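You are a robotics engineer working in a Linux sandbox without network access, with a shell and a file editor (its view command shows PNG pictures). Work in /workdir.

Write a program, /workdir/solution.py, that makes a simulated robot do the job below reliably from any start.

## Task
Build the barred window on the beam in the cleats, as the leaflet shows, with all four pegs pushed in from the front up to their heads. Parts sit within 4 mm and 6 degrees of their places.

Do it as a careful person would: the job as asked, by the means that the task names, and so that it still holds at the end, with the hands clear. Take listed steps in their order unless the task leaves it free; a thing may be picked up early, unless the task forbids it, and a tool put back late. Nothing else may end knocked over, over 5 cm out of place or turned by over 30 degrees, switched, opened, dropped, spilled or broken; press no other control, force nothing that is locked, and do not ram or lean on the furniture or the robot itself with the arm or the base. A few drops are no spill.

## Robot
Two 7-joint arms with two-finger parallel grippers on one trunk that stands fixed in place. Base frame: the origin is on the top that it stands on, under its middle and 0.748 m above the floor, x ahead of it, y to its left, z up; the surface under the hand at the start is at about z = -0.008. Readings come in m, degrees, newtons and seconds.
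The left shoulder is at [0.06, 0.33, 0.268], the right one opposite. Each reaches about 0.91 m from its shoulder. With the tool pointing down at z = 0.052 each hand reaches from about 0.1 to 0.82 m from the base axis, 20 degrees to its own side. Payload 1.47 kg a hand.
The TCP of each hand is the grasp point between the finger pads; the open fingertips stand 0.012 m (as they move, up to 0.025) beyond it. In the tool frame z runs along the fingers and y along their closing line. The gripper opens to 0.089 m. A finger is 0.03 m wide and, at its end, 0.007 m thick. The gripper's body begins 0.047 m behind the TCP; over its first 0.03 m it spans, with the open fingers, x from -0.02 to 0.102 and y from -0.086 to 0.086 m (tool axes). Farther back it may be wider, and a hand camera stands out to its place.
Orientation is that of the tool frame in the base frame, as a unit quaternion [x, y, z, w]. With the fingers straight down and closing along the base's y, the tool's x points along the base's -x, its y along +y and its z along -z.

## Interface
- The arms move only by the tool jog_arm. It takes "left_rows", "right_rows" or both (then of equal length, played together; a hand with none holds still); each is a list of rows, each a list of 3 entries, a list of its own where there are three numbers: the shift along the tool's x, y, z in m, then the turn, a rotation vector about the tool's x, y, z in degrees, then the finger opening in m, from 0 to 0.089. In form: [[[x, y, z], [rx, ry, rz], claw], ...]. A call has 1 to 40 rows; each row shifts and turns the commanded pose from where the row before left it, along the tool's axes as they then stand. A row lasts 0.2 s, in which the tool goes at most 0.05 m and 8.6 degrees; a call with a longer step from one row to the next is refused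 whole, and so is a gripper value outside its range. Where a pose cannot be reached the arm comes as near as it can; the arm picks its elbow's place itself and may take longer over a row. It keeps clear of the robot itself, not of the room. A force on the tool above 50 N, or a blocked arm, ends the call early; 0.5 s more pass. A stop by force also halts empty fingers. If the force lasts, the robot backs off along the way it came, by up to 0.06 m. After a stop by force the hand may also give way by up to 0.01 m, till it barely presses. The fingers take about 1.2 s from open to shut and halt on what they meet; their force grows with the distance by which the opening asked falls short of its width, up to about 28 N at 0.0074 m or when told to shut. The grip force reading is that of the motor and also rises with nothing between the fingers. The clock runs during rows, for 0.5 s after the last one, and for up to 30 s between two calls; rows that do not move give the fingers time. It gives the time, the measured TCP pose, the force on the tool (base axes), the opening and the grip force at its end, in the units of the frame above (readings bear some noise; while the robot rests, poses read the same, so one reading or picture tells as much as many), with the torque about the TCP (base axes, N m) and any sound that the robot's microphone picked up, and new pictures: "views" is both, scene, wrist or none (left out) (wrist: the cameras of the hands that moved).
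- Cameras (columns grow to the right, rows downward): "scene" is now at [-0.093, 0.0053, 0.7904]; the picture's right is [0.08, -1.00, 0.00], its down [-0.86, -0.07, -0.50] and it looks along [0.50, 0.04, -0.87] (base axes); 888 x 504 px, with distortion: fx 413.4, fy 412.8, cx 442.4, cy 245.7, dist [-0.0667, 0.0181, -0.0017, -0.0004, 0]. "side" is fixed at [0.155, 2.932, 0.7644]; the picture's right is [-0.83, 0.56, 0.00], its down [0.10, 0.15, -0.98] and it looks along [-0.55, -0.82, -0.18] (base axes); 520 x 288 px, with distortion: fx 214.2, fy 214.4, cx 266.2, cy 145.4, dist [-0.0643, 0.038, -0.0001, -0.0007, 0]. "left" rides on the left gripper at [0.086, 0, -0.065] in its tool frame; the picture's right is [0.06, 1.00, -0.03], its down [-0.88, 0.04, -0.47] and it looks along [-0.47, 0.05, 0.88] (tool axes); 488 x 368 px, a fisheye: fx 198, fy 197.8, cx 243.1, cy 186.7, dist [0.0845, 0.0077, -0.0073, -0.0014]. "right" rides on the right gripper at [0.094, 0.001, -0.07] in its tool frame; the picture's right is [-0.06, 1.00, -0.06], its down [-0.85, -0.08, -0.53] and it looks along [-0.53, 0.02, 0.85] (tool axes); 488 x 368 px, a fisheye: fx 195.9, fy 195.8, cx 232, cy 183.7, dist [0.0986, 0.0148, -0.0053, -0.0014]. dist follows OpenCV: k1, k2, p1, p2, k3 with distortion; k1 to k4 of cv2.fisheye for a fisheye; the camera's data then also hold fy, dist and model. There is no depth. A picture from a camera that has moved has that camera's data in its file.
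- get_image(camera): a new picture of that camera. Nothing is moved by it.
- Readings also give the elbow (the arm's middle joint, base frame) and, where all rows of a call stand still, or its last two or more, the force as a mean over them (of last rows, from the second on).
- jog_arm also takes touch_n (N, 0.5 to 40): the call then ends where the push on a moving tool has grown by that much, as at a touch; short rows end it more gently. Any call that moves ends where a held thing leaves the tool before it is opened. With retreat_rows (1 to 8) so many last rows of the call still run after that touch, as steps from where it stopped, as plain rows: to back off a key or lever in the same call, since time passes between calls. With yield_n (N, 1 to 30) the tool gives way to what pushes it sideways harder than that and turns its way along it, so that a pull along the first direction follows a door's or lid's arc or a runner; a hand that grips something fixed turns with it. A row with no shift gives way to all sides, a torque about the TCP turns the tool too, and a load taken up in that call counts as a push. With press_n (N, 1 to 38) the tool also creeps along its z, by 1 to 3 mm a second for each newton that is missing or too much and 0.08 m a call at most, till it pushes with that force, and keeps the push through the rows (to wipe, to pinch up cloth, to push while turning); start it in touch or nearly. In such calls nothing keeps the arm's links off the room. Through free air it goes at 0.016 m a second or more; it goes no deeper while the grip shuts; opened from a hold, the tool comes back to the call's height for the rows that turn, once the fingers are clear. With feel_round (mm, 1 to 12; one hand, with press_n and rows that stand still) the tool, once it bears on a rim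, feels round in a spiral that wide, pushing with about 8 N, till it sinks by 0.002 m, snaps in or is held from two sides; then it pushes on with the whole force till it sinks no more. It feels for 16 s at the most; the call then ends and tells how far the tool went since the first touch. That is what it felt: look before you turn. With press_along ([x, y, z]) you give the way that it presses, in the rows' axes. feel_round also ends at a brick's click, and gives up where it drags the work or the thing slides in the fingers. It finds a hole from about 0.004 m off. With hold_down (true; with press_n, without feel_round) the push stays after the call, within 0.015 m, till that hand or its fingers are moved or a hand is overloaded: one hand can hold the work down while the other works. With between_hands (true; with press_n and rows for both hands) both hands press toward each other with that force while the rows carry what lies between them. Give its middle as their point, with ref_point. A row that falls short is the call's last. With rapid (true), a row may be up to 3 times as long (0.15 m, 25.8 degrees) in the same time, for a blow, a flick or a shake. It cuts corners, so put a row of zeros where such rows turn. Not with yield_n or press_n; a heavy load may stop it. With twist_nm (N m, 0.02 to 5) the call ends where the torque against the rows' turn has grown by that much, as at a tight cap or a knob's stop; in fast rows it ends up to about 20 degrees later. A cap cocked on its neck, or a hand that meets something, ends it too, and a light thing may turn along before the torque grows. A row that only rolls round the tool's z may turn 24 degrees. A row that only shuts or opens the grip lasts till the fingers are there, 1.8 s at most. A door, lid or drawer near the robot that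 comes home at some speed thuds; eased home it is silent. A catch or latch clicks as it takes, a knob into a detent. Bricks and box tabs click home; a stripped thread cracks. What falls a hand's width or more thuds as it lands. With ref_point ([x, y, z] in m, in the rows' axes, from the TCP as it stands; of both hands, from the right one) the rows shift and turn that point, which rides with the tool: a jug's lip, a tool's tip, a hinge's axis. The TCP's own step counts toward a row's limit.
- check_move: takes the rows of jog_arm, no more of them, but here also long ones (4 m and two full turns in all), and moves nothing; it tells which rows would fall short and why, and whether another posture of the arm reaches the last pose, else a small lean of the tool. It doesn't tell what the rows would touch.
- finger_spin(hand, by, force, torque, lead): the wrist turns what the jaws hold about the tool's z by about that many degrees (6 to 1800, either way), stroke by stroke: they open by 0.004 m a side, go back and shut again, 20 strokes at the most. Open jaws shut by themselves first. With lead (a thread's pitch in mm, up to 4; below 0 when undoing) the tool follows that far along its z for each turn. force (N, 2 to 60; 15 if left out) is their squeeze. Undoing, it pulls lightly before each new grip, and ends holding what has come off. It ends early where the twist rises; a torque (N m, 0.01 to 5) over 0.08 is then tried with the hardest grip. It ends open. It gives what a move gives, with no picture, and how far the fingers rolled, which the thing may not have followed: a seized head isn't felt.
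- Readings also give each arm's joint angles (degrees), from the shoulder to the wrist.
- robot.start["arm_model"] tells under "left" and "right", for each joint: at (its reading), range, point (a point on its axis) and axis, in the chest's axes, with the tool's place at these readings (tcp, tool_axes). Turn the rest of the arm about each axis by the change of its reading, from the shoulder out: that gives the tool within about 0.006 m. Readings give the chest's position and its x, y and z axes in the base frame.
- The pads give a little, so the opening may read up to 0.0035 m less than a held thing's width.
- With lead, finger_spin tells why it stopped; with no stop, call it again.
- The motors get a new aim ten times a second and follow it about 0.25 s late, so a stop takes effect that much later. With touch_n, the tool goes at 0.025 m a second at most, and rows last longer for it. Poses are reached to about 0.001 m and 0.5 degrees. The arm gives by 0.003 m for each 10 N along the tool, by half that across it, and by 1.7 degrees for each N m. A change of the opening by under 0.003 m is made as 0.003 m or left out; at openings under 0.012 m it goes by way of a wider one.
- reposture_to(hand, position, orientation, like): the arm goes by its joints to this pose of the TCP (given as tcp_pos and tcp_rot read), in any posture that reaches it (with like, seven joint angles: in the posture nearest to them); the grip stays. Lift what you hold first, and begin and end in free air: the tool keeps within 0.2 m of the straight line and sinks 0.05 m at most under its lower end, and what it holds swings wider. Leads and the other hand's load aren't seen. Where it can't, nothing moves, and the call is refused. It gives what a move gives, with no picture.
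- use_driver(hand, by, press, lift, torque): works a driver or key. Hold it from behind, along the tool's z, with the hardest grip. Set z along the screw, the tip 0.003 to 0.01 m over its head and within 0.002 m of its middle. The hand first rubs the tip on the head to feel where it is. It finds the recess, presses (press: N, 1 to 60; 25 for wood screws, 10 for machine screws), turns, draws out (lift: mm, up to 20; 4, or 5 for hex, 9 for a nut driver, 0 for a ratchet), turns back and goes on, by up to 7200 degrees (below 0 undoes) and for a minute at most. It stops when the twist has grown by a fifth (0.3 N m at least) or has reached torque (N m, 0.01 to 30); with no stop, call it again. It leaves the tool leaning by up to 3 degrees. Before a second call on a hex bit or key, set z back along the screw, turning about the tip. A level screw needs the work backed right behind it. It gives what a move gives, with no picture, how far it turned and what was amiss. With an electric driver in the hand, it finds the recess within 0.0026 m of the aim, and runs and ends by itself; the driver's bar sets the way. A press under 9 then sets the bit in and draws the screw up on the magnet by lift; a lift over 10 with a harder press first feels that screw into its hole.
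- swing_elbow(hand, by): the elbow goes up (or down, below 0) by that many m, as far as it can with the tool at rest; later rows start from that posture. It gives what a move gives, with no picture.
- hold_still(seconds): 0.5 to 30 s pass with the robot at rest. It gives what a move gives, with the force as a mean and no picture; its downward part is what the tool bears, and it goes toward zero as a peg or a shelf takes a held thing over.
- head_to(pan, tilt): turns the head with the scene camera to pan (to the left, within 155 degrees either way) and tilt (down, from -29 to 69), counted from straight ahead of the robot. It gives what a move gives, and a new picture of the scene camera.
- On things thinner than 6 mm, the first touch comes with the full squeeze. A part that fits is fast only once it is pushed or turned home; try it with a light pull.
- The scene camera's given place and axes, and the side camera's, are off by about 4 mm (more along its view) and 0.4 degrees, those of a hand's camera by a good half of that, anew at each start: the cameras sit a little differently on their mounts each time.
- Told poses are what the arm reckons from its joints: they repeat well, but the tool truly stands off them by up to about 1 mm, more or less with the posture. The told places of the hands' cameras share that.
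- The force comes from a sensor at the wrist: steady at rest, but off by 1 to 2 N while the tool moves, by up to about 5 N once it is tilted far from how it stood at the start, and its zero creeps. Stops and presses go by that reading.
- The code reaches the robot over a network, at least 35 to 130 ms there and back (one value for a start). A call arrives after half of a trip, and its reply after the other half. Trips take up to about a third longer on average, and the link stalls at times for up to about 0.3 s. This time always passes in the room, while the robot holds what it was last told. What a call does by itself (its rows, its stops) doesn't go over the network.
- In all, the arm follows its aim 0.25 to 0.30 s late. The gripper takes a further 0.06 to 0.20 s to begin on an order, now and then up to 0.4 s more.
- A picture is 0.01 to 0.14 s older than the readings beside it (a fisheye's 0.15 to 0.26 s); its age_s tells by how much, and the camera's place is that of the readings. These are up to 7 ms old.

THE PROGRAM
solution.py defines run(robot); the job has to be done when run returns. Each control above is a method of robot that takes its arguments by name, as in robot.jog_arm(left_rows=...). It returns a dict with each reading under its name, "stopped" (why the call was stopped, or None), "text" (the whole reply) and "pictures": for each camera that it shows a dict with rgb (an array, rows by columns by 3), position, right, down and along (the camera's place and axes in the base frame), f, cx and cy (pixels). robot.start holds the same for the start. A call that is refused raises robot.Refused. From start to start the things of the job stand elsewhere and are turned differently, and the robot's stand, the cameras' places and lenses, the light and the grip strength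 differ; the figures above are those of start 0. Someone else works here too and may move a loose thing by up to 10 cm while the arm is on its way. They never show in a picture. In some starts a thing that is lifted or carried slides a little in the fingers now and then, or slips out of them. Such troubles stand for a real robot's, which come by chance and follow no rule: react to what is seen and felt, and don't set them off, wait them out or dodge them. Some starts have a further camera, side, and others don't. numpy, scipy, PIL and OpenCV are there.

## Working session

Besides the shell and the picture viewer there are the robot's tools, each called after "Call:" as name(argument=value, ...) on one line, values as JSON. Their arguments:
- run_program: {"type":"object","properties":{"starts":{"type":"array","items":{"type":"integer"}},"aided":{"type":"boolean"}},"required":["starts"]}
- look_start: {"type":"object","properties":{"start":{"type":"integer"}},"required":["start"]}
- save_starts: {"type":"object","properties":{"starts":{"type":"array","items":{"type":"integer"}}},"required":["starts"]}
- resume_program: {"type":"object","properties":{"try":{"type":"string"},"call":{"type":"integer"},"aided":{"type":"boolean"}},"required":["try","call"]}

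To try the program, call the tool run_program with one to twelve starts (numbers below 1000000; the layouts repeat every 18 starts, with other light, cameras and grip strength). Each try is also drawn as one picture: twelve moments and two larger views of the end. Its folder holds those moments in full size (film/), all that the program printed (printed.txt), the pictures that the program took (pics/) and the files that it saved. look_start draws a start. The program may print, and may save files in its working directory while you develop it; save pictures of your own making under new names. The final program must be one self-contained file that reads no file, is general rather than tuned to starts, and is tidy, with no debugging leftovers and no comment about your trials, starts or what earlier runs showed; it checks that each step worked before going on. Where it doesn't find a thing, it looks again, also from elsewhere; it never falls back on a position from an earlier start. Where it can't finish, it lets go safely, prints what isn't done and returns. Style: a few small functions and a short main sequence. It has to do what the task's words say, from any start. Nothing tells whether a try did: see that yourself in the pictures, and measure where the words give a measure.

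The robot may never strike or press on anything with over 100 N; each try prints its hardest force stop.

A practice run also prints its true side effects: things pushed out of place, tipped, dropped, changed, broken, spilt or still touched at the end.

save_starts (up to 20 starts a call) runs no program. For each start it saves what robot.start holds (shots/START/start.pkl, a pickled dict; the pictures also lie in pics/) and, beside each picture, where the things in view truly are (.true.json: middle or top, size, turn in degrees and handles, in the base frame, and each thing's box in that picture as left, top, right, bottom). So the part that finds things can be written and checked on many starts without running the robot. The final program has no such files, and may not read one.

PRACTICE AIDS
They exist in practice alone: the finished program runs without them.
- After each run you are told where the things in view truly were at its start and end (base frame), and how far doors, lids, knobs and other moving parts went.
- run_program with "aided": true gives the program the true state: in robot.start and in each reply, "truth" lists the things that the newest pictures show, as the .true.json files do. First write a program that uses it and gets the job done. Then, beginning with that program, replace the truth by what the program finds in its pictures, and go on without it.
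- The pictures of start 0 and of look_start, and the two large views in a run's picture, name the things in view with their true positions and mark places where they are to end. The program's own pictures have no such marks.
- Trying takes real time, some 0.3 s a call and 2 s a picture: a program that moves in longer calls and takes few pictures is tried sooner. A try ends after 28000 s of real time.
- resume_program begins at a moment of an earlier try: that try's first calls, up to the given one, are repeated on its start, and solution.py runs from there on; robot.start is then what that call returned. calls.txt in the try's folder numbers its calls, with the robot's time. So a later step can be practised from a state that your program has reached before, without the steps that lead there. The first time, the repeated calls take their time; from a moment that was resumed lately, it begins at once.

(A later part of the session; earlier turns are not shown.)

```bash
cd /workdir && cat src/c_shapes.py src/d_vision.py
```

```text
# ---------------------------------------------------------------- the kit
# An edge sample is a row of: point, tangent, the normals of its two faces, and a radius. With a radius,
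# the point lies on the axis of a round thing and stands for that thing's outline.

def samples(points, tangents, face_a, face_b, radius=0.0):
    columns = np.broadcast_arrays(points, tangents, face_a, face_b)
    return np.column_stack([*columns, np.broadcast_to(radius, len(points))])


def line(a, b, face_a, face_b, radius=0.0):
    a, b = np.array(a, float), np.array(b, float)
    count = int(np.sqrt(np.linalg.norm(b - a)) * 30) + 1
    return samples(a + (np.arange(count)[:, None] + 0.5) / count * (b - a), unit(b - a), face_a, face_b, radius)


def block_edges(solid):
    centre, _, half = box_parts(solid)
    rows = []
    for (u, v, w), i, j in product([(X, Y, Z), (Y, Z, X), (Z, X, Y)], SIDES, SIDES):
        middle = centre + half * (i * v + j * w)
        rows.append(line(middle - half * u, middle + half * u, i * v, j * w))
    return np.vstack(rows)


def rod_edges(a, b, radius):
    return np.vstack([line(a, b, 0 * X, 0 * X, side * radius) for side in SIDES])


def ring_edges(centre, normal, radius, hole=True, count=10):
    angles = (np.arange(count)[:, None] + 0.5) * 2 * np.pi / count
    radial = np.cos(angles) * X + np.sin(angles) * np.cross(normal, X)
    return samples(centre + radius * radial, np.cross(normal, radial), normal, normal if hole else radial)


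def oblong_edges(centre, normal, x, y):
    corners = [centre + i * x * X + j * y * Y for i, j in ((1, 1), (-1, 1), (-1, -1), (1, -1))]
    return np.vstack([line(a, b, normal, normal) for a, b in zip(corners, corners[1:] + corners[:1])])


SIDES = (-1, 1)
BAR_X = 0.043 * (np.arange(6) - 2.5)
POST_X = 0.165


def beam_shape(half, face, back):
    """A beam with its holes in the face at this height."""
    solid, out = box((-half, half), (-0.025, 0.025), (face, back)), np.sign(face - back) * Z
    edges = [block_edges(solid)] + [ring_edges(x * X + face * Z, out, 0.006) for x in BAR_X]
    edges += [oblong_edges(i * POST_X * X + face * Z, out, 0.0127, 0.0087) for i in SIDES]
    edges += [ring_edges(i * POST_X * X + j * 0.025 * Y + face * Z - 0.016 * out, j * Y, 0.0042)
              for i, j in product(SIDES, SIDES)]
    return edges, [solid]


def post_shape():
    solids = [box((-0.018, 0.018), (-0.025, 0.025), (-0.075, 0.075))]
    solids += [box((-0.0125, 0.0125), (-0.0085, 0.0085), (k * 0.075, k * 0.105)) for k in SIDES]
    edges = [block_edges(solids[0])] + [oblong_edges(k * 0.105 * Z, k * Z, 0.0103, 0.0063) for k in SIDES]
    edges += [line((i * 0.0125, j * 0.0085, k * 0.076), (i * 0.0125, j * 0.0085, k * 0.101), i * X, j * Y)
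              for i, j, k in product(SIDES, repeat=3)]
    edges += [ring_edges(j * 0.0085 * Y + k * 0.091 * Z, j * Y, 0.0044, count=6) for j, k in product(SIDES, SIDES)]
    return edges, solids


def bar_shape():
    edges = [rod_edges(0 * Z, k * 0.092 * Z, 0.006) for k in SIDES]
    edges += [ring_edges(k * 0.096 * Z, k * Z, 0.004, hole=False) for k in SIDES]
    return edges, [box((-0.006, 0.006), (-0.006, 0.006), (-0.096, 0.096))]


def collar_shape():
    edges = [rod_edges(-0.022 * Z, 0.022 * Z, 0.01)]
    edges += [ring_edges(k * 0.022 * Z, k * Z, 0.01, hole=False, count=14) for k in SIDES]
    edges += [ring_edges(k * 0.022 * Z, k * Z, 0.007, count=6) for k in SIDES]
    return edges, [box((-0.01, 0.01), (-0.01, 0.01), (-0.022, 0.022))]


def strap_shape():
    solid = box((-0.128, 0.128), (-0.0125, 0.0125), (-0.003, 0.003))
    return [block_edges(solid)] + [ring_edges(x * X + k * 0.003 * Z, k * Z, 0.0068)
                                   for x, k in product(BAR_X, SIDES)], [solid]


def peg_shape():
    solids = [box(*[(-0.008, 0.008)] * 3), box((-0.004, 0.004), (0.008, 0.056), (-0.004, 0.004))]
    return [block_edges(solids[0]), rod_edges(0.009 * Y, 0.028 * Y, 0.004), rod_edges(0.028 * Y, 0.046 * Y, 0.004),
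            rod_edges(0.0505 * Y, 0.0515 * Y, 0.0032)], solids


SHAPES = {kind: (np.vstack(edges), np.array(solids)) for kind, (edges, solids) in {
    "beam": beam_shape(0.225, 0.04, 0), "top beam": beam_shape(0.205, -0.02, 0.02), "post": post_shape(),
    "bar": bar_shape(), "collar": collar_shape(), "strap": strap_shape(), "peg": peg_shape()}.items()}

UPRIGHT, LYING = np.eye(4), turn(Y, 90)
RESTS = {"post": [UPRIGHT, LYING, LYING @ turn(Z, 90)], "bar": [UPRIGHT, LYING], "collar": [UPRIGHT, LYING, LYING],
         "strap": [UPRIGHT], "top beam": [UPRIGHT], "peg": [turn(Z, 90)]}
TINTS = {  # log of brightness, of red over green and of green over blue, against the bench
    "post": (-0.2, 0.2, 0.15), "top beam": (-0.1, 0.17, 0.15), "bar": (0, -0.14, -0.12), "collar": (-1, -0.1, -0.18),
    "strap": (-0.8, -0.12, -0.2), "peg": (0.4, -0.03, 0.2)}

FURNITURE = np.array(
    [box((-1.5, 1.5), (-1, 1), (-0.1, -0.009)),                                               # bench
     box((-1.5, 1.5), (0.48, 0.6), (0, 1)), box((0.785, 0.9), (-1, 1), (0, 1)),               # walls
     shift(y=0.215) @ turn(X, -20) @ box((-0.27, 0.27), (0, 0.2), (0, 0.32)),                 # leaflet
     box((-0.437, 0.437), (-0.126, 0.2), (-0.05, 0)),                                         # board
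     box((-0.415, -0.288), (-0.095, 0.095), (0, 0.04)),                                       # bar rack
     box((0.287, 0.422), (0.053, 0.113), (0, 0.028)),                                         # post rack
     box((-0.11, 0.11), (-0.077, -0.067), (0, 0.004))]                                        # peg rail
    + [box((i * 0.205, i * 0.238), (-0.039, 0.039), (0, 0.03)) for i in SIDES]                # cleats
    + [box((i * x, i * (x + 0.01)), (0.147, 0.183), (0, 0.014))                               # strap rests
       for i, x in product(SIDES, (0.061, 0.23))]
    + [box((x - 0.004, x + 0.004), (y - 0.004, y + 0.004), (0, 0.014))                        # collar pins
       for x, y in product((0.315, 0.385), (-0.015, -0.08))])


class Part:
    """A part of the kit, at the kit's scale, where it is believed to be."""

    def __init__(self, kind, at, scale):
        self.kind, self.pose, self.scale = kind, at, scale

    @property
    def centre(self):
        return self.pose[:3, 3]

    @property
    def edges(self):
        return SHAPES[self.kind][0] * np.r_[[self.scale] * 3, [1] * 9, self.scale]

    @property
    def solids(self):
        return np.diag([self.scale] * 3 + [1]) @ SHAPES[self.kind][1]

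    @property
    def corners(self):
        return carry(self.solids, CORNERS).reshape(-1, 3)

    def spine(self, count):
        """Points along the middle of the part."""
        spans = np.ptp(self.corners, axis=0)
        return np.linspace(self.corners.min(0), self.corners.max(0), 2 * count + 1)[1::2] * (spans == spans.max())

    def boxes(self):
        return self.pose @ self.solids

    def cores(self):
        """Boxes just inside the part, which hide what lies behind it."""
        slim = 0.65 if self.kind in ("bar", "collar") else 0.9
        half = box_parts(self.solids)[2]
        return self.boxes() * np.pad(np.where(half > 0.02, 1 - 0.001 / half, slim), ((0, 0), (0, 1)),
                                     constant_values=1)[:, None]


# ---------------------------------------------------------------- seeing

TINT_SPREAD = np.array([0.4, 0.06, 0.2])
BREEDING = (  # survivors, children of each, their scatter in m, edge map, edge samples
    (1000, 1, 0, 0, 24), (300, 10, 0.008, 0, 40), (120, 20, 0.007, 0, 60), (60, 30, 0.006, 0, 80),
    (30, 40, 0.005, 0, 100), (20, 50, 0.003, 0, 150), (10, 60, 0.0015, 1, 300))


class View:
    """A picture of a hand camera, with the boxes of the hands that stand in it."""

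    def __init__(self, picture, arm, hands):
        self.picture, self.arm, self.hands = picture, arm, hands
        self.told = camera_pose(picture)
        smooth = cv2.GaussianBlur(picture["rgb"].astype(np.float32), (0, 0), 0.7)
        self.image = smooth + 1.5 * cv2.GaussianBlur(smooth - smooth.mean(2, keepdims=True), (0, 0), 0.7)
        tints = np.log(smooth + 4) @ np.float32([[1 / 3, 1, 0], [1 / 3, -1, 1], [1 / 3, 0, -1]])
        self.tints = tints - np.median(tints[20:-140:4, 60:-60:4], (0, 1))

    @property
    def eye(self):
        return self.told @ twist(self.arm.camera_error)

    def pixels(self, local):
        """Where points given in the camera's frame appear, and whether they are in the picture."""
        lens, (k1, k2, k3, k4) = self.picture, map(float, self.picture["dist"])
        off_axis = np.sqrt(local[..., 0] ** 2 + local[..., 1] ** 2) + 1e-9
        angle = np.arctan2(off_axis, local[..., 2])
        square = angle * angle
        gain = angle * (1 + square * (k1 + square * (k2 + square * (k3 + square * k4)))) / off_axis
        u, v = lens["f"] * gain * local[..., 0] + lens["cx"], lens["fy"] * gain * local[..., 1] + lens["cy"]
        rows, columns = self.image.shape[:2]
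        return np.stack([u, v], -1), (angle < 1.12) & (u > 4) & (v > 4) & (u < columns - 5) & (v < rows - 5)

    def project(self, points):
        return self.pixels(carry(inverse(self.eye), points))

    @cached_property
    def edge_maps(self):
        """How well an edge of each of eight directions stands out near each pixel: coarse, then fine."""
        dx, dy = (cv2.Sobel(self.image, -1, k, 1 - k, ksize=1) for k in (1, 0))
        light = cv2.blur(self.image.mean(2), (7, 7)) + 15
        xx, xy, yy = (dx * dx).sum(2), (dx * dy).sum(2), (dy * dy).sum(2)
        strength, doubled = np.clip(np.sqrt(xx + yy) / light / 0.3 - 0.25, 0, 1), np.arctan2(-2 * xy, yy - xx)
        maps = np.dstack([strength * np.clip(2 * np.cos(doubled - k * np.pi / 4) - 0.8, 0, 1) for k in range(8)])
        near = [cv2.GaussianBlur(cv2.dilate(maps, np.ones((3, 3))), (0, 0), 2), cv2.GaussianBlur(maps, (0, 0), 0.7)]
        return np.array([100 * (level - cv2.blur(level, (25, 25))) for level in near]).astype(np.int8)

    def scores(self, edges, poses, level):
        """How well the edge samples lie on the picture's edges, for many poses."""
        local, edges = (inverse(self.eye) @ poses)[:, :3].astype(np.float32), edges.astype(np.float32)
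        points, tangents, face_a, face_b = (
            np.moveaxis(np.moveaxis(local[..., :3], 1, 0) @ edges[:, k:k + 3].T, 0, -1) for k in (0, 3, 6, 9))
        points += local[:, None, :, 3]
        sight = -unit(points)
        facing = np.maximum((face_a * sight).sum(-1), (face_b * sight).sum(-1)) > 0.12
        if edges[:, 12].any():
            points, facing = points + edges[:, 12:] * unit(np.cross(tangents, sight)), facing | (edges[:, 12] != 0)
        uv, inside = self.pixels(points)
        run, seen = self.pixels(points + 0.001 * tangents)[0] - uv, inside & facing
        direction = np.rint(np.arctan2(run[..., 1], run[..., 0]) * (8 / np.pi)).astype(int) & 7
        u, v = (np.rint(uv[..., k] * seen).astype(int) for k in (0, 1))
        return (self.edge_maps[level][v, u, direction] * seen).sum(1) / (facing.sum(1) + 3) / 100

    def likeness(self, part, poses):
        """How much of the part, in each pose, covers pixels of its own tint rather than the bench's."""
        uv, inside = self.project(carry(poses, part.spine(9)))
        u, v = (np.rint(uv[..., k] * inside).astype(int) for k in (0, 1))
        tint = np.array(TINTS[part.kind])
        return (inside * (1 + np.tanh((self.tints[v, u] - 0.6 * tint) @ (tint / TINT_SPREAD ** 2) / 2)) / 2).mean(-1)

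    def sees(self, points, screens):
        return self.project(points)[1] & ~hidden(self.eye[:3, 3], points, np.vstack([self.hands, screens]), 0.01)

    def match(self, part, eye, cores, reach):
        """Pairs the part's visible edge samples with picture edges up to reach pixels off.

        Gives the points, each one's offset in pixels, that offset's slope in space, and the edge's strength.
        """
        edges, own_eye = part.edges, (inverse(part.pose) @ eye)[:3, 3]
        sight = unit(own_eye - edges[:, :3])
        facing = np.maximum((edges[:, 6:9] * sight).sum(1), (edges[:, 9:12] * sight).sum(1)) > 0.12
        points = carry(part.pose, edges[:, :3] + edges[:, 12:] * unit(np.cross(edges[:, 3:6], sight)))
        uv, inside = self.pixels(carry(inverse(eye), points))
        seen = inside & (facing | (edges[:, 12] != 0)) & ~hidden(eye[:3, 3], points, np.vstack([cores, self.hands]))
        points, uv, tangents = points[seen], uv[seen], edges[seen, 3:6] @ part.pose[:3, :3].T
        if not seen.any():
            return points, np.zeros(0), points, np.zeros(0)
        flow = (self.pixels(carry(inverse(eye), points[:, None] + 1e-5 * np.eye(3)))[0] - uv[:, None]) / 1e-5
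        along = unit((tangents[:, None] @ flow)[:, 0])
        across, steps = along[:, ::-1] * (1, -1), np.arange(-reach - 1, reach + 1.1, 0.5)
        lines = uv[:, None] + steps[:, None] * across[:, None]
        colours = sum(cv2.remap(self.image, (lines + k * along[:, None]).astype(np.float32), None, cv2.INTER_CUBIC)
                      for k in (-1, 0, 1)) / 3
        change = np.linalg.norm(colours[:, 2:] - colours[:, :-2], axis=2) / (colours.mean((1, 2))[:, None] + 15)
        before, here, after = change[:, :-2], change[:, 1:-1], change[:, 2:]
        peaks = np.where((here >= before) & (here >= after), np.minimum(here / 0.2, 1.5), 0)
        best = np.arange(len(uv)), np.argmax(peaks * np.exp(-(steps[2:-2] / reach) ** 2), 1)
        offsets = steps[2:-2][best[1]] + ((before - after) / np.minimum(before - 2 * here + after, -1e-6))[best] / 4
        return points, offsets, (flow @ across[..., None])[..., 0], np.clip(2 * peaks[best] - 0.4, 0, 1)


def camera_pose(picture):
    axes = np.column_stack([picture["right"], picture["down"], picture["along"]])
    return pose(picture["position"], Rotation.from_matrix(axes).as_matrix())


def levers(frame, points, slopes):
    """How offsets change when the points are shifted along and turned about the frame's axes."""
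    return np.hstack([slopes @ frame[:3, :3], np.cross(points - frame[:3, 3], slopes) @ frame[:3, :3]])


def spread(mm, degrees):
    return np.r_[np.broadcast_to(mm, 3) / 1000, np.radians(np.broadcast_to(degrees, 3))] + 1e-7


def fit(free, views, others=(), reaches=(3, 2, 1.5, 1.5), calibrate=False):
    """Moves parts onto the pictures' edges by least squares; gives the share of each one's edges that is seen.

    free lists (part, frame, spread): how far the part may shift along and turn about that frame's axes.
    Each view may be a little off its told place. To calibrate is to fit the kit's scale and the hand
    cameras' mounting errors too.
    """
    arms = list({view.arm.name: view.arm for view in views}.values()) if calibrate else []
    sigma = np.array([item[2] for item in free] + [spread(0.4, 0.07)] * len(views) + [spread(2.5, 0.3)] * len(arms)
                     + [[0.05 if calibrate else 1e-7] * 6])
    state = np.zeros_like(sigma)
    for k, arm in enumerate(arms, len(free) + len(views)):
        state[k] = arm.camera_error
    first = [(part.pose, part.scale) for part, _, _ in free]
    for reach in reaches:
        cores = np.vstack([part.cores() for part in [item[0] for item in free] + list(others)])
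        found = []
        for (i, (part, frame, _)), (j, view) in product(enumerate(free), enumerate(views, len(free))):
            eye = view.eye @ twist(state[j])
            points, offsets, slopes, strengths = view.match(part, eye, cores, reach)
            J = np.zeros((len(points),) + state.shape)
            J[:, i], J[:, j] = levers(frame, points, slopes), -levers(eye, points, slopes)
            J[:, -1, 0] = ((points - part.centre) * slopes).sum(1)
            if calibrate:
                J[:, len(free) + len(views) + arms.index(view.arm)] = J[:, j]
            found.append((J.reshape(len(J), state.size), offsets, strengths, np.full(len(J), i)))
        J, offsets, strengths, owner = map(np.concatenate, zip(*found))
        misses = offsets
        for _ in range(5):
            weighted = J.T * strengths / (1 + (4 * misses / reach) ** 2) / 0.5 ** 2
            step = np.linalg.solve(weighted @ J + np.diag(sigma.ravel() ** -2),
                                   weighted @ offsets - (state / sigma ** 2).ravel())
            misses = offsets - J @ step
        state += step.reshape(state.shape)
        for (part, frame, _), (at, scale), change in zip(free, first, state):
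            part.pose, part.scale = frame @ twist(change) @ inverse(frame) @ at, scale * (1 + state[-1, 0])
        for k, arm in enumerate(arms, len(free) + len(views)):
            arm.camera_error = state[k].copy()
    hits = strengths * (np.abs(misses) < 0.8)
    return [hits[owner == i].sum() / ((owner == i).sum() + 5) for i in range(len(free))]


def spot_beam(view, height=0.043, grain=0.0015):
    """The best match in a view for the beam's row of dark holes, as (score, beam)."""
    grid = np.stack(np.meshgrid(np.arange(0.05, 0.7, grain), np.arange(-0.7, 0.7, grain), [height], indexing="ij"), -1)
    uv, inside = view.project(grid[:, :, 0])
    flat = np.log(np.abs(cv2.remap(view.image[..., 0], uv.astype(np.float32), None, cv2.INTER_LINEAR)) + 8)
    dark = cv2.GaussianBlur(cv2.morphologyEx(flat, cv2.MORPH_BLACKHAT, np.ones((17, 17))), (0, 0), 2.5) * inside
    blobs = np.argwhere((dark == cv2.dilate(dark, np.ones((13, 13)))) & (dark > 0.2))
    blobs = blobs[np.argsort(-dark[tuple(blobs.T)])[:400]]
    run = (blobs[None] - blobs[:, None]) / np.ptp(BAR_X)
    i, j = np.nonzero((np.abs(np.linalg.norm(run, axis=2) * grain - 0.96) < 0.13) & (run[..., 1] < 0))
    if not len(i):
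        return 0, None
    middle, run = (blobs[i] + blobs[j]) / 2, run[i, j]

    def shade(xs, y=0.0):
        at = middle[:, None] + np.array(xs)[:, None] * run[:, None] + y * (run[:, ::-1] * (1, -1))[:, None]
        return cv2.remap(flat, at[..., ::-1].astype(np.float32), None, cv2.INTER_LINEAR)

    holes = np.r_[BAR_X, -POST_X, POST_X]
    around = np.min([shade(holes + 0.021), shade(holes - 0.021), shade(holes, 0.016), shade(holes, -0.016)], 0)
    scores = np.clip(around - shade(holes), -0.3, 0.6).mean(1)
    k = np.argmax(scores)
    scale = np.linalg.norm(run[k]) * grain
    at = shift(*(grid[0, 0, 0, :2] + middle[k] * grain), height - 0.04 * scale)
    return scores[k], Part("beam", at @ turn(Z, np.degrees(np.arctan2(run[k, 1], run[k, 0]))), scale)


def ground(points, solids):
    """The height of the topmost low thing under each point."""
    heights, corners = np.full((1000, 1000), -1, np.float32), carry(solids, CORNERS)
    for solid in sorted(corners[corners[..., 2].max(1) < 0.07], key=lambda solid: solid[:, 2].max()):
        cv2.fillConvexPoly(heights, cv2.convexHull(np.int32(solid[:, :2] * 400 + 500)), solid[:, 2].max())
    cells = np.clip(np.int32(points * 400 + 500), 0, 999)
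    return heights[cells[..., 1], cells[..., 0]]


def resting_poses(part, spots, solids):
    """Random poses in which a part might stand, lie or lean over these spots."""
    rests = RANDOM.choice(RESTS[part.kind], len(spots))
    tilts = RANDOM.uniform(-25, 25, len(spots)) * RANDOM.choice([0, 0, 0.25, 1], len(spots))
    poses = pose(spots * (1, 1, 0)) @ turn(Z, RANDOM.uniform(0, 360, len(spots))) @ turn(Y, tilts) @ rests
    spine, foot = carry(poses, part.spine(21)), carry(poses, part.corners)[..., 2].min(1)
    poses[:, 2, 3] = (ground(spine, solids) - spine[..., 2]).max(1) + spine[..., 2].min(1) - foot
    return poses


def best_views(views, points, screens, count):
    """Weights of the nearest views that show each point."""
    weights = np.array([view.sees(points, screens) / (0.6 + (np.linalg.norm(points - view.eye[:3, 3], axis=1) / 0.4) ** 2)
                        for view in views])
    return weights * (np.argsort(np.argsort(-weights, 0), 0) < count)


def search(part, poses, views, solids):
    """Breeds the guessed poses of a part toward those that the views support; gives the best distinct ones."""
    extent = part.corners.max(0)
    scatter = np.r_[1 + 30 * extent, 1 / np.sqrt((extent ** 2).sum() - extent ** 2)]
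    for survivors, children, noise, level, count in BREEDING:
        shape = len(poses), children, 6
        steps = RANDOM.normal(0, noise, shape) * scatter * (RANDOM.random(shape) < 0.4)
        steps[:, 0] = 0
        centres, brood = poses[:, :3, 3], poses[:, None] @ twist(steps)
        edges, totals = RANDOM.permutation(part.edges)[:count], np.zeros(brood.shape[:2])
        weights = best_views(views, centres, solids if children > 1 else NO_BOXES, 4 + 2 * level)
        for view, weight in zip(views, weights):
            if weight.any():
                tried = brood[weight > 0].reshape(-1, 4, 4)
                scores = view.scores(edges, tried, level) + 0.3 * view.likeness(part, tried)
                totals[weight > 0] += weight[weight > 0, None] * scores.reshape(-1, children)
        order = np.argsort(-totals.max(1) / (weights.sum(0) + 0.5))
        poses = brood[order, totals.argmax(1)[order]]
        cells = np.hstack([np.floor(poses[:, :3, 3] / (0.01 + extent.max() / 10)), np.abs(poses[:, 2, :3]) > 0.7])
        poses = poses[np.sort(np.unique(cells, axis=0, return_index=True)[1])[:2 * survivors]]
        poses = poses[clearance(poses[:, None] @ part.solids, solids, 0.0) > -0.004 - noise][:survivors]
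    return [Part(part.kind, at, part.scale) for at in poses]


def confirm(part, views, others, freedom):
    """Fits a part in the views that show it best; tells how sure it is that the part is there."""
    weights = best_views(views, part.centre[None], np.vstack([other.cores() for other in others]), 6)[:, 0]
    views = [view for view, weight in zip(views, weights) if weight]
    if not views:
        return 0
    support = fit([(part, *freedom)], views, others)[0]
    return support * (0.5 + 0.5 * np.mean([view.likeness(part, part.pose) for view in views]))
```

```bash
cd /workdir && cat src/e_arm.py src/f_site.py
```

```text
# ---------------------------------------------------------------- the robot

WIDE = 0.089
DOWN = turn(Y, 180)
MAST = np.array([box((-0.05, 0.05), (-0.05, 0.05), (-0.02, 0.078)), box((-0.03, 0.075), (-0.027, 0.027), (0.078, 0.1)),
                 turn(Y, -8) @ box((-0.04, 0.03), (-0.027, 0.027), (0.1, 0.85))]
                + [box((-0.03, 0.14), (k * 0.262, k * 0.398), (-0.02, 0)) for k in SIDES])
COLUMN = np.array([box((-0.058, 0.058), (-0.058, 0.058), (-0.27, -0.25)),
                   box((-0.045, 0.045), (-0.045, 0.045), (-0.27, 0)), box((-0.08, 0.08), (-0.08, 0.08), (-0.1, 0.07))])


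def fingertip(opening):
    """How far the fingertips stand beyond the TCP."""
    return np.sqrt(0.055 ** 2 - (opening / 2 - 0.009) ** 2) - 0.03


class Arm:
    """An arm with its gripper and camera: aim is the commanded pose of the tool, pose the measured one."""

    def __init__(self, robot, name):
        start = robot.start
        self.robot, self.name = robot, name
        self.chain = Chain(start["arm_model"][name], pose(start["chest position"], np.transpose(start["chest axes"])))
        self.column = pose(self.chain.shoulder) @ COLUMN
        self.read(start)
        self.aim, self.claw = self.pose, min(self.opening, WIDE)
        self.mount, self.camera_error = inverse(self.pose) @ camera_pose(start["pictures"][name]), np.zeros(6)
        self.load, self.hold = None, None

    def read(self, reply):
        position, rotation, force, self.opening, joints = (
            reply[f"{self.name}_{key}"] for key in ("tcp_pos", "tcp_rot", "wrist_force", "opening", "joint angles"))
        self.pose = pose(position, Rotation.from_quat(rotation).as_matrix())
        self.force, self.q = np.array(reply.get(f"{self.name}_mean force", force)), np.radians(joints)

    def picture(self):
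        picture = self.robot.get_image(camera=self.name)["pictures"][self.name]
        self.pose = camera_pose(picture) @ inverse(self.mount)
        return picture

    def hand(self, opening):
        """Boxes round the hand, in the tool's frame."""
        side, tip = opening / 2, fingertip(opening)
        boxes = [box((-0.022, 0.034), (-0.052, 0.052), (-0.08, -0.047)),
                 box((-0.039, 0.039), (-0.052, 0.052), (-0.29, -0.08)),
                 box((-0.062, 0.07), (-0.018, 0.018), (-0.125, -0.078)),
                 self.mount @ box((-0.015, 0.015), (-0.015, 0.015), (-0.03, 0.002))]
        for k in SIDES:
            boxes += [box((-x, x), (k * side, k * (side + y)), z) for x, y, z in (
                (0.016, 0.007, (tip - 0.042, tip)), (0.012, 0.013, (tip - 0.042, tip - 0.01)),
                (0.016, 0.026, (tip - 0.058, tip - 0.038)), (0.008, 0.056 - 0.14 * opening, (-0.085, tip - 0.052)))]
        return np.array(boxes)

    def boxes(self, q=None):
        """Boxes round the whole arm, now or in the given postures."""
        q = self.q[None] if q is None else q
        hands = self.chain.forward(q)[0][:, None] @ self.hand(self.opening)
        return np.vstack([self.column, *self.chain.boxes(q), *hands])

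    def rows(self, goals):
        steps = inverse(np.vstack([self.aim[None], goals[:-1]])) @ goals
        return [[step[:3, 3].tolist(), np.degrees(rotvec(step)).tolist(), self.claw] for step in steps]

    def move(self, *way, step=0.045, rest=0, **options):
        """Takes the tool along a way, then rests for so many rows. Tells whether it got to the end."""
        goals = densify([self.aim, *way, *way[-1:] * rest], step)
        for chunk in np.array_split(goals, (len(goals) + 39) // 40):
            reply = self.robot.jog_arm(**{f"{self.name}_rows": self.rows(chunk)}, **options)
            self.read(reply)
            distance, degrees = apart(self.pose, chunk[-1])
            if reply["stopped"] or distance > 0.004 or degrees > 2:
                self.aim = self.pose
                return False
            self.aim = chunk[-1]
        return True

    def grip(self, opening):
        self.claw = float(opening)
        self.move(self.aim)

    def would_reach(self, way):
        """Whether the robot itself finds nothing amiss with a way."""
        reply = self.robot.check_move(**{f"{self.name}_rows": self.rows(np.array(way))})
        return f"{self.name} hand would fall short" not in reply

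    def reposture(self, q):
        goal = self.chain.forward(q[None])[0][0]
        with suppress(self.robot.Refused):
            self.read(self.robot.reposture_to(hand=self.name, position=goal[:3, 3].tolist(), like=np.degrees(q).tolist(),
                                              orientation=Rotation.from_matrix(goal[:3, :3]).as_quat().tolist()))
            self.aim = self.pose


# ---------------------------------------------------------------- getting about

UNSURVEYED = box((-0.2, 1), (-1, 1), (-0.1, 0.22))[None]


class Site:
    """What is known of the bench: the bottom beam, the loose parts and those built in."""

    def __init__(self, robot):
        self.arms = [Arm(robot, "left"), Arm(robot, "right")]
        self.beam, self.loose, self.built, self.keep_out = None, [], [], UNSURVEYED

    @property
    def frame(self):
        """Maps the kit's nominal measures in the window's frame to the base frame."""
        return self.beam.pose @ np.diag([self.beam.scale] * 3 + [1])

    def at(self, x, y, z):
        return self.beam.pose @ shift(*np.multiply((x, y, z), self.beam.scale))

    def point(self, x, y, z=0.0):
        return self.at(x, y, z)[:3, 3]

    def parts(self, *without):
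        return [part for part in [self.beam] + self.loose + self.built if part and part not in without]

    def obstacles(self, *without, seen_only=False):
        return np.vstack([MAST, self.frame @ FURNITURE if self.beam else NO_BOXES,
                          NO_BOXES if seen_only else self.keep_out] + [part.boxes() for part in self.parts(*without)])

    def other(self, arm):
        return self.arms[arm is self.arms[0]]

    def nearer(self, point):
        return self.arms[int(point[1] < 0)]

    def view(self, arm):
        picture = arm.picture()
        own = np.vstack([arm.pose @ arm.hand(arm.opening), arm.column])
        return View(picture, arm, np.vstack([MAST, own, self.other(arm).boxes()]))


def crowding(gaps):
    """A cost that grows as gaps shrink under 3 cm."""
    return (1 - gaps / 0.03) ** 2


def passes(gaps, margin, slack):
    """Whether a way keeps a margin, or at least gets no tighter than at its ends."""
    return gaps.min() > min(margin, gaps[0], gaps[-1]) - slack


def routes(arm, goal, posture, obstacles, wander):
    """Ways that rise, swing over and come down to the goal with the hand and its load clear, best first."""
    riding = np.vstack([arm.hand(arm.opening), arm.hold @ arm.load.solids if arm.load else NO_BOXES])
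    found = []
    for height in (0, 0.1, 0.18, 0.26, 0.32, 0.38, 0.44, 0.5):
        ends = np.array([pose(max(0, height - T[2, 3]) * Z + RANDOM.normal(0, wander, 3)) @ T for T in (arm.aim, goal)])
        q, miss = arm.chain.solve(np.array([arm.q, posture]), ends, 10)
        swing = np.linspace(*q, int(np.abs(q[1] - q[0]).max() / 0.4) + 2)
        way = [arm.aim, ends[0], *arm.chain.forward(swing)[0][1:-1], ends[1], goal]
        gaps = clearance(densify(way, 0.012, 5)[:, None] @ riding, np.vstack([obstacles, arm.column]))
        if miss.max() < 0.002 and passes(gaps, 0.008, 0.001):
            found.append(((1 + 30 * crowding(gaps)).sum(), way, q[1]))
    return sorted(found, key=lambda route: route[0])


def travel(site, arm, goal, posture):
    """Takes the tool through free air to a goal, with the arm in about that posture."""
    if np.allclose(goal, arm.aim):
        return
    obstacles = np.vstack([site.obstacles(arm.load), site.other(arm).boxes()])
    for wander in (0, 0.04, 0.06, 0.08):
        for _, way, q in routes(arm, goal, posture, obstacles, wander)[:3]:
            trail = arm.chain.follow(arm.q, way)
            if trail is None or not passes(clearance(arm.chain.boxes(trail), obstacles), 0, 0.01):
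                continue
            if not arm.would_reach(way):
                continue
            if not arm.load and min(way[1][2, 3], way[-2][2, 3]) > 0.3 and np.abs(trail[-1] - posture).max() > 0.25:
                arm.move(way[1])
                arm.reposture(q)
                way = way[1:] if apart(arm.pose, way[1]) < apart(arm.pose, way[-2]) else way[-3:]
            if not arm.move(*way[1:], rest=2):
                raise Trouble("the arm was stopped on its way")
            return
    raise NoWay("there is no free way")


def rate(arm, goals, riding, obstacles, margin):
    """Postures for each goal and their costs, infinite where the arm can't reach or isn't clear by the margin."""
    postures, costs = np.zeros((len(goals), 2, 7)), np.full((len(goals), 2), np.inf)
    gaps = clearance(goals[:, None] @ riding, np.vstack([obstacles, arm.column]))
    free = gaps > margin
    if free.any():
        postures[free], strain = arm.chain.postures(goals[free])
        links = clearance(arm.chain.boxes(postures[free].reshape(-1, 7)), obstacles).reshape(-1, 2)
        costs[free] = np.where(links > 0.005, strain + crowding(links) + crowding(gaps[free, None]), np.inf)
    return postures, costs


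def go_to_best(site, arm, goals, penalties, keep_clear=NO_BOXES):
    """Takes an empty hand to the cheapest of many goals."""
    obstacles = np.vstack([site.obstacles(), site.other(arm).boxes(), keep_clear])
    postures, costs = rate(arm, goals, arm.hand(arm.opening), obstacles, 0.015)
    costs += penalties[:, None] + 0.12 * np.abs(postures - arm.q).max(-1)
    for i, j in zip(*np.unravel_index(np.argsort(costs, axis=None)[:12:2], costs.shape)):
        if np.isfinite(costs[i, j]):
            with suppress(NoWay):
                return travel(site, arm, goals[i], postures[i, j])
    raise NoWay("there is no place for the hand")


def aim_camera(site, arm, target, distance, sight, keep_clear=NO_BOXES):
    """Takes a hand camera to where it sees a point, about along a line of sight in the window's axes."""
    yaw, tilt, factor = np.array(list(product(range(0, 360, 20), range(-90, 46, 15), (1, 1.3, 1.7, 2.3)))).T
    turned, gaze = turn(Z, yaw + RANDOM.uniform(0, 20)) @ turn(Y, 180 - tilt), turn(Y, -20)[:3, 2]
    eyes = target - distance * factor[:, None] * (turned[:, :3, :3] @ gaze)
    goals = np.vstack([arm.aim[None], pose(eyes) @ turned @ pose(-arm.mount[:3, 3])])
    rays = target - (goals @ arm.mount)[:, :3, 3]
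    sight = unit(site.beam.pose[:3, :3] @ sight if site.beam else np.array(sight))
    screens = np.vstack([MAST, arm.column, site.other(arm).column] + [part.cores() for part in site.parts()])
    penalties = (1.5 * np.abs(np.linalg.norm(rays, axis=1) / distance - 1) + 3 * (1 - unit(rays) @ sight)
                 + 8 * (1 - (unit(rays) * (goals[:, :3, :3] @ gaze)).sum(1)) + 2 * hidden(target, target - rays, screens))
    penalties[0] -= 0.3
    go_to_best(site, arm, goals, penalties, keep_clear)


def look_at(site, arm, target, distance, sight):
    """A list with a view of a point, or an empty one if the arm can't get there."""
    with suppress(NoWay):
        aim_camera(site, arm, target, distance, sight)
        return [site.view(arm)]
    return []


def stand_aside(site, arm, keep_clear=NO_BOXES):
    side = np.sign(arm.chain.shoulder[1])
    bearing, reach, yaw = np.array(list(product(range(0, 121, 20), (0.3, 0.42), range(0, 360, 60)))).T
    goals = pose(arm.chain.shoulder) @ turn(Z, side * bearing) @ pose(np.outer(reach, X) + 0.1 * Z) @ turn(Z, yaw) @ DOWN
    away = np.linalg.norm((goals[:, :3, 3] - site.beam.centre)[:, :2], axis=1)
    go_to_best(site, arm, goals, 6 * np.maximum(0, 0.5 - away), keep_clear)
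```

```bash
cd /workdir && cat src/g_survey.py src/h_plan.py dev/hook.py dev/lib.py tmp/tp.py dev/build.sh dev/survey_run.py
```

```text
# ---------------------------------------------------------------- finding the parts

KIT = {  # how many there are, and the part of the bench where they are looked for first
    "top beam": (1, (-0.03, 0.03), (0.07, 0.12)), "post": (2, (0.2, 0.65), (-0.2, 0.3)),
    "strap": (2, (-0.22, 0.22), (0.13, 0.2)), "bar": (6, (-0.45, -0.25), (-0.12, 0.12)),
    "collar": (4, (0, 0.55), (-0.33, 0.08)), "peg": (4, (-0.16, 0.16), (-0.13, -0.04))}
RACK = [(x, y, 0.1) for x, y in product((-0.316, -0.386), (-0.065, 0, 0.065))]
OVERVIEW = [((0.42, 0.1), (0.1, 0.3, -1)), ((-0.3, 0.03), (-0.4, 0.2, -1)), ((0.05, 0.08), (0.4, 0.2, -1)),
            ((0.12, -0.2), (0.2, -0.5, -1)), ((-0.3, 0), (0.5, -0.1, -1)), ((0.45, -0.15), (-0.2, -0.4, -1)),
            ((0.22, -0.17), (-0.1, -0.4, -1)), ((0.35, 0.05), (0.6, 0, -1)), ((0.3, 0.08), (-0.6, 0, -1))]
SURE, LIKELY = 0.55, 0.38


def level(part, mm, degrees):
    """A part's freedom to move along and about the base frame's axes."""
    return pose(part.centre), spread(mm, degrees)


def find_beam(site):
    views = [site.view(arm) for arm in site.arms]
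    for y in (0.15, -0.15, 0.35, -0.35, 0, None):
        score, beam = max((spot_beam(view) for view in views), key=lambda found: found[0])
        if score > 0.45 and fit([(beam, *level(beam, 8, (0, 0, 2)))], views, (), (5, 4, 3, 2, 1.5), True)[0] > 0.55:
            site.beam = beam
            return
        if y is not None:
            views += look_at(site, site.nearer((0, y)), np.array([0.33, y, 0]), 0.4, (0.2, 0, -1))
    raise Trouble("the bottom beam was not found")


def overview(site):
    return sum((look_at(site, site.arms[spot[0] > 0.15], site.point(*spot), 0.36, sight) for spot, sight in OVERVIEW), [])


def close_ups(site):
    """Views of the beam from four sides with each hand."""
    views = []
    for arm, side in zip(site.arms, SIDES):
        stand_aside(site, site.other(arm))
        for x, sight in ((0.05, (0, 0.6, -1)), (0, (0.7, 0, -1)), (-0.05, (0, -0.6, -1)), (0, (-0.7, 0, -1))):
            views += look_at(site, arm, site.point(x * side, -0.03, 0.03), 0.17, sight)
    return views


def calibrate(site, views):
    fit([(site.beam, *level(site.beam, 8, (0, 0, 2)))], views, site.loose, (6, 4, 3, 2, 1.5, 1.5), calibrate=True)


def locate(site, kind, region, views):
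    """Searches a region (a flat box) in the views for one more part of a kind; tells whether it was found."""
    part, solids, score, best = Part(kind, None, site.beam.scale), site.obstacles(seen_only=True), 0, None
    for _ in range(3):
        area = region
        for _ in range(2):
            spots = carry(area, RANDOM.uniform(-1, 1, (15000, 3)))
            found = [(confirm(guess, views, site.parts(), level(guess, 4, 5)), guess)
                     for guess in search(part, resting_poses(part, spots, solids), views, solids)]
            found = [item for item in found if clearance(item[1].cores()[None], solids)[0] > -0.003]
            if found:
                new_score, guess = max(found, key=lambda item: item[0])
                area = pose(guess.centre, 0.03 * np.eye(3))
                if new_score > score:
                    score, best = new_score, guess
        if score > SURE:
            break
    log("locate", kind, round(score, 2), best and (inverse(site.beam.pose) @ best.pose)[:3, 2:].T.ravel())
    if score > LIKELY:
        site.loose.append(best)
    return score > LIKELY


def missing(site, kind):
    return KIT[kind][0] - sum(part.kind == kind for part in site.parts())


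def locate_all(site, kinds, views):
    for kind in kinds:
        while missing(site, kind) and locate(site, kind, site.frame @ box(*KIT[kind][1:], (0, 0)), views):
            pass


def survey(site):
    """Finds the beam and the loose parts, and calibrates the hand cameras on the beam."""
    find_beam(site)
    views = overview(site)
    calibrate(site, views)
    for bar in [Part("bar", site.at(*hole), site.beam.scale) for hole in RACK]:
        if confirm(bar, views, site.parts(), level(bar, (3, 3, 1), 1.5)) > LIKELY:
            site.loose.append(bar)
    locate_all(site, ("top beam", "post"), views)
    site.keep_out = UNSURVEYED if missing(site, "post") or missing(site, "bar") else shift(z=-0.17) @ UNSURVEYED
    views += close_ups(site)
    calibrate(site, views)
    for part in site.loose:
        part.scale = site.beam.scale
        log("again", part.kind, confirm(part, views, site.parts(part), level(part, 3, 2)))
    locate_all(site, KIT, views)
    site.keep_out = NO_BOXES


def look_for(site, kind, near):
    """Looks for a part that has moved or fallen: first round where it was, then all over the bench."""
    site.keep_out = shift(z=0 if kind == "post" else -0.16) @ UNSURVEYED
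    try:
        spot, views = near * (1, 1, 0), []
        for sight in ((0, 0.5, -1), (0.6, -0.2, -1), (-0.6, -0.2, -1)):
            views += look_at(site, site.nearer(spot), spot, 0.25, sight)
        if not (locate(site, kind, pose(spot, 0.16 * np.eye(3)), views)
                or locate(site, kind, site.frame @ box((-0.7, 0.7), (-0.4, 0.35), (0, 0)), views + overview(site))):
            raise Trouble(f"no {kind} was found")
    finally:
        site.keep_out = NO_BOXES


# ---------------------------------------------------------------- choosing a grip

TILTS = range(-90, 91, 15)
GRIPS = {  # heights on the part; yaws, tilts and rolls of the tool; how far beyond the TCP that height is held
    "post": ((0.058, 0.03, 0), (0, 90), TILTS, (0,), (0.006,)),
    "bar": ((0.066, 0.04), (0,), TILTS, (0,), (0.005, 0.013, 0.02)),
    "collar": ((0.016, 0.006), (0,), range(-60, 61, 15), (0,), (0.018, 0.01)),
    "strap": ((0,), (0,), (0,), (0,), (0.019, 0.023)),
    "top beam": ((0,), (0,), (0,), (0, -12, 12), (0.012,)),
    "peg": ((0,), (90, -90), (0, -10, 10, -20, 20), (0,), (0.019, 0.021))}
SPINS = {"post": turn(Z, [0, 180]), "bar": turn(Z, np.arange(0, 360, 15)), "collar": turn(Z, np.arange(0, 360, 15)),
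         "strap": turn(Z, [0, 180]), "top beam": turn(Z, [0, 180]), "peg": turn(Y, [0, 90, 180, 270])}

Grip = namedtuple("Grip", "penalty tool width")
Plan = namedtuple("Plan", "cost arm part width take give q_take q_give")
Place = namedtuple("Place", "seat out entry release")


def grips(part):
    """The ways to hold a part, with the tool's pose in the part's frame, best first."""
    found = []
    for (i, height), (_, yaw), (_, tilt), (_, roll), (j, depth) in product(*map(enumerate, GRIPS[part.kind])):
        tool = shift(z=height * part.scale) @ turn(Z, yaw) @ turn(X, roll) @ turn(Y, 180 + tilt) @ shift(z=-depth)
        width = np.ptp(part.corners @ turn(Z, yaw)[:3, 1])
        found.append(Grip(0.25 * i + 0.25 * j + abs(tilt) / 150 + abs(roll) / 12, tool, width))
    return sorted(found, key=lambda grip: grip.penalty)


def stand_off(part):
    """How far the hand stays back from a part before and after it holds it."""
    return 0.09 if part.kind in ("post", "bar") else 0.06


def swept(boxes, by):
    return np.vstack([pose(share * by) @ boxes for share in (0, 0.33, 0.67, 1)])


def plan_move(site, part, place, doubt=0.0):
    """The cheapest arm and grip that take a part to a place, or None. With doubt, the choice varies."""
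    obstacles, spins, best = site.obstacles(part), SPINS[part.kind], None
    turns = spins if part.kind in ("peg", "top beam") else np.vstack([spins, turn(X, 180) @ spins])
    for grip, arm in product(grips(part), site.arms):
        if best and grip.penalty > best.cost:
            break
        hand, fixed = arm.hand(grip.width + 0.012), np.vstack([obstacles, site.other(arm).column])
        if clearance((grip.tool @ hand[:4])[None], part.solids)[0] < 0.003 or (place.entry and grip.tool[2, 1] ** 2 > 0.01):
            continue
        takes, gives = turns @ grip.tool, spins @ grip.tool
        q_take, take_costs = rate(arm, part.pose @ takes, swept(hand, -stand_off(part) * Z), fixed, 0.0005)
        if np.isinf(take_costs).all():
            continue
        goals = place.seat @ pose(place.release * place.out) @ gives
        riding = swept(arm.hand(grip.width + 0.008), 0.06 * place.out @ grip.tool[:3, :3])
        q_give, give_costs = rate(arm, goals, riding, fixed, 0.001)
        give_costs += 0.3 * (lean(-goals[:, None, :3, 2]) / 90) ** 2
        costs = (take_costs.reshape(-1, 1) + give_costs.ravel() + grip.penalty + RANDOM.uniform(0, doubt)
                 + RANDOM.uniform(0, doubt, (take_costs.size, 1))
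                 + 0.08 * np.abs(q_take.reshape(-1, 1, 7) - q_give.reshape(-1, 7)).max(-1))
        i, j = np.unravel_index(costs.argmin(), costs.shape)
        if costs[i, j] < (best.cost if best else np.inf):
            best = Plan(costs[i, j], arm, part, grip.width, takes[i // 2], gives[j // 2],
                        q_take.reshape(-1, 7)[i], q_give.reshape(-1, 7)[j])
    return best


# ================= dev hook (not part of the final program)
import pickle, time, traceback, sys
np.set_printoptions(precision=4, suppress=True, linewidth=200)
_LOG = open("log.txt", "w", buffering=1)
_S = {"n": 0, "t": 0.0, "site": None, "truth": {}}
def log(*a): print("[%d %.0fs]" % (_S["n"], _S["t"]), *a, file=_LOG)
class _Spy:
    def __init__(s, r): s.r = r; s.start = r.start; s.Refused = r.Refused
    def __getattr__(s, name):
        f = getattr(s.r, name)
        def call(**k):
            try: d = f(**k)
            except s.r.Refused as e:
                _S["n"] += 1; log(name, "REFUSED", e); raise
            _S["n"] += 1; _S["t"] = d.get("time_s", _S["t"]); _S["last"] = d
            for p in d.get("pictures", {}).values(): p["n"] = _S["n"]
            if d.get("truth"): _S["truth"][_S["n"]] = d["truth"]
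            h = "left" if "left_rows" in k or "left" in (k.get("hand"), k.get("camera")) else "right"
            known = ('left_', 'right_', 'time_s', 'chest', 'head pan', 'left joints allow', 'right joints allow', 'truth', 'stops so far')
            extra = [l[:260] for l in d["text"].split("\n") if not l.startswith(known)]
            opts = {a: (np.round(b, 3).tolist() if isinstance(b, (list, float)) else b) for a, b in k.items() if not a.endswith("rows") and a not in ("hand", "camera", "position", "orientation", "like")}
            if name == "check_move":
                if "fall short" in " ".join(d): log("  check", h, extra)
            elif name == "get_image": log("  pic", h)
            else:
                T = pose(d[h + "_tcp_pos"], Rotation.from_quat(d[h + "_tcp_rot"]).as_matrix())
                site = _S["site"]
                W = site.beam.pose if site and site.beam else np.eye(4)
                T = inverse(W) @ T
                log("  " + name[:3], h, len(k.get(h + "_rows", [])), opts or "", "p", (T[:3, 3] * 1000).round(1), "tilt %.0f" % lean(-T[:3, 2]), "F", (np.array(d[h + "_wrist_force"]) @ W[:3, :3]).round(1),
                    "M", (np.array(d[h + "_wrist_torque"]) @ W[:3, :3]).round(2), "w %.1f" % (1000 * d[h + "_opening"]), "q", np.round(d[h + "_joint angles"]).astype(int), d["stopped"] or "", extra or "")
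            return d
        return call
def _vdump(v): return dict(picture=v.picture, arm=v.arm.name, hands=v.hands, err=v.arm.camera_error)
_Site_init = Site.__init__
def _init(self, robot): _Site_init(self, robot); _S["site"] = self
Site.__init__ = _init
_run = run
def run(robot):
    t0 = time.time(); c0 = time.process_time()
    try: _run(_Spy(robot))
    except Exception: log(traceback.format_exc()); print(traceback.format_exc()[-600:])
    print("calls %d robot %.0fs real %.0fs cpu %.0fs" % (_S["n"], _S["t"], time.time() - t0, time.process_time() - c0))
    if _S["truth"]: pickle.dump(_S["truth"], open("truth.pkl", "wb"))
import glob,pickle,time,types,sys,os
exec(compile(''.join(open(f).read() for f in sorted(glob.glob('/workdir/src/*.py'))),'SRC','exec'))
sys.path.insert(0,'/workdir/dev')
import truth as TR
np.set_printoptions(precision=4,suppress=True,linewidth=200)
def mkviews(dumps,arms=None):
    arms=arms or {n:types.SimpleNamespace(name=n,camera_error=np.zeros(6)) for n in ('left','right')}
    return [View(d['picture'],arms[d['arm']],d['hands']) for d in dumps],arms
def load_survey(d):
    D=pickle.load(open(d+'/survey.pkl','rb')); far,arms=mkviews(D['views']); close,_=mkviews(D['close'],arms)
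    beam=Part('beam',*D['beam'])
    fit([(beam,beam.pose,spread(8,(0,0,2)))],far,reaches=(5,4,3,2),calibrate=True)
    sup=fit([(beam,beam.pose,spread(8,(0,0,2)))],far+close,reaches=(6,4,3,2,1.5,1.5),calibrate=True)
    return far,close,arms,beam,sup[0]
COL={'beam':(0,255,0),'top beam':(0,255,255),'post':(255,255,0),'bar':(0,0,255),'collar':(255,0,255),'strap':(255,128,0),'peg':(0,0,255)}
def overlay(v,parts,k=2,boxes=(),gamma=0.8,label=''):
    im=cv2.resize((255*(v.picture['rgb'][...,::-1]/255.)**gamma).astype(np.uint8),None,fx=k,fy=k,interpolation=cv2.INTER_CUBIC)
    cores=np.vstack([p.cores() for p in parts]) if parts else NO_BOXES
    for p in parts:
        pts=v.match(p,v.eye,cores,1.5)[0]
        for u in v.project(pts)[0]: cv2.circle(im,tuple(np.rint(((u+0.5)*k-0.5)*8).astype(int)),8,COL[p.kind],-1,cv2.LINE_AA,3)
    for b in boxes:
        e=block_edges(np.eye(4))[:,:3]; uv,ins=v.project(carry(b,e))
        for u in uv[ins]: im[int((u[1]+.5)*k),int((u[0]+.5)*k)]=(255,255,255)
    im=cv2.rotate(im,cv2.ROTATE_180); cv2.putText(im,'%s %s %s'%(v.picture.get('n',''),v.arm.name,label),(5,18),0,0.6,(0,255,255),2); return im
def sheet(ims,cols,out='/workdir/tmp/m.png'):
    ims=list(ims)
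    while len(ims)%cols: ims.append(ims[0]*0)
    cv2.imwrite(out,np.vstack([np.hstack(ims[i:i+cols]) for i in range(0,len(ims),cols)]))
exec(open('/workdir/dev/lib.py').read())
log=lambda *a:None
def fake_site(s):
    site=Site(types.SimpleNamespace(start=pickle.load(open(f'/workdir/shots/{s}/start.pkl','rb'))))
    W,sc,a=TR.window(s); site.beam=Part('beam',W,sc); site.keep_out=NO_BOXES
    for k,ts in TR.things(s).items():
        for t in ts:
            if 'bottom' in t['name']: continue
            kind={'beam':'top beam'}.get(k,k)
            if kind not in KIT: continue
            R=turn(Z,t['yaw'])
            if t['tilt']>30:
                h=t['foot_top_z'][1]-t['foot_top_z'][0]
                opts=[turn(Z,t['yaw'])@turn(X,t['tilt']),turn(Z,t['yaw'])@turn(Y,t['tilt'])]
                R=min(opts,key=lambda R:abs(np.ptp(carry(R,CORNERS*np.array(t['size'])/2)[:,2])-h))
            p=Part(kind,pose(t['centre'])@R,sc)
            if kind=='peg': p.pose=p.pose@shift(y=-0.024*sc)
            site.loose.append(p)
    return site
if __name__=='__main__':
  for s in map(int,sys.argv[1:]):
    site=fake_site(s); sc=site.beam.scale; print('==',s)
    steps=[('post',x,0.115,.03,0) for x in (-POST_X,POST_X)]+[('bar',x,0.115,0.02,0) for x in BAR_X]
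    for z in (0,0.05): steps+=[('collar',x,0.062+z,0.1,(0.211-0.062-z-0.016)*sc-0.06) for x in BAR_X[[0,5]]]+[('strap',0,0.087+z,0.1,(0.211-0.087-z)*sc-0.061)]
    steps+=[('top beam',0,0.21,0.03,0)]
    for kind,x,z,entry,rel in steps:
        t=time.time(); place=Place(site.at(x,0,z),Z,entry,rel); c=[p for p in site.loose if p.kind==kind]
        if kind=='bar': c=c[:1]
        plans=[plan_move(site,p,place) for p in c]
        ok=[p for p in plans if p]; b=min(ok,key=lambda p:p.cost) if ok else None
        if kind!='bar' or not b or b.cost>1.5: print('  ',kind,'%.1fs'%(time.time()-t),' '.join('--' if not p else '%s%.1f(%.0f,%.0f)'%(p.arm.name[0],p.cost,lean(-(p.part.pose@p.take)[:3,2]),lean(-p.give[:3,2])) for p in plans),end=';')
        p=b.part if b else c[0]; site.loose.remove(p); p.pose=place.seat; site.built.append(p)
    print()
#!/bin/sh
# build.sh [extra files...] : concatenates the sources (and dev extras) into solution.py
cd /workdir && cat src/*.py "$@" > solution.py && python -m py_compile solution.py && wc -l solution.py


def run(robot):
    site = Site(robot)
    views = [site.view(arm) for arm in site.arms]
    score, site.beam = max((spot_beam(view) for view in views), key=lambda found: found[0])
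    fit([(site.beam, site.beam.pose, spread(8, (0, 0, 2)))], views, reaches=(5, 4, 3, 2, 1.5), calibrate=True)
    for x, y, sight in [(0.42, 0.1, (0.1, 0.3, -1)), (-0.33, 0.03, (-0.4, 0.2, -1)), (0.05, 0.05, (0.4, 0.1, -1)), (0.12, -0.2, (0.2, -0.5, -1)), (-0.25, 0, (0.5, -0.1, -1)),
                        (0.45, -0.15, (-0.2, -0.4, -1)), (0.22, -0.17, (-0.1, -0.4, -1)), (0.35, 0.05, (0.6, 0, -1)), (0.3, 0.05, (-0.6, 0, -1))]:
        target = site.at(x, y, 0)[:3, 3]
        try: views.append(look_at(site, site.arms[x > 0.15], target, 0.36, sight))
        except Trouble as e: print(x, y, e)
    site.keep_out = site.frame @ np.array([box((0.19, 0.7), (-0.1, 0.3), (0, 0.22)), box((-0.45, -0.29), (-0.1, 0.1), (0, 0.21)), box((-1, 1), (-1, 1), (0, 0.05))])
    close = []
    for arm in site.arms:
        k = 1 if arm.name == "right" else -1
        try: go_to_best(site, site.other(arm), site.at(-0.55 * k, 0.1, 0.36) @ turn(Z, np.arange(0, 360, 30)) @ DOWN, np.zeros(12))
        except Trouble as e: print("park", e)
        for x, y, sight in [(0.05 * k, -0.03, (0, 0.6, -1)), (0, -0.03, (0.7, 0, -1)), (-0.05 * k, -0.03, (0, -0.6, -1)), (0, -0.03, (-0.7, 0, -1))]:
            try: close.append(look_at(site, arm, site.at(x, y, 0.03)[:3, 3], 0.17, sight))
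            except Trouble as e: print(x, y, e)
    pickle.dump(dict(views=[_vdump(v) for v in views], close=[_vdump(v) for v in close], beam=(site.beam.pose, site.beam.scale)), open("survey.pkl", "wb"))
```

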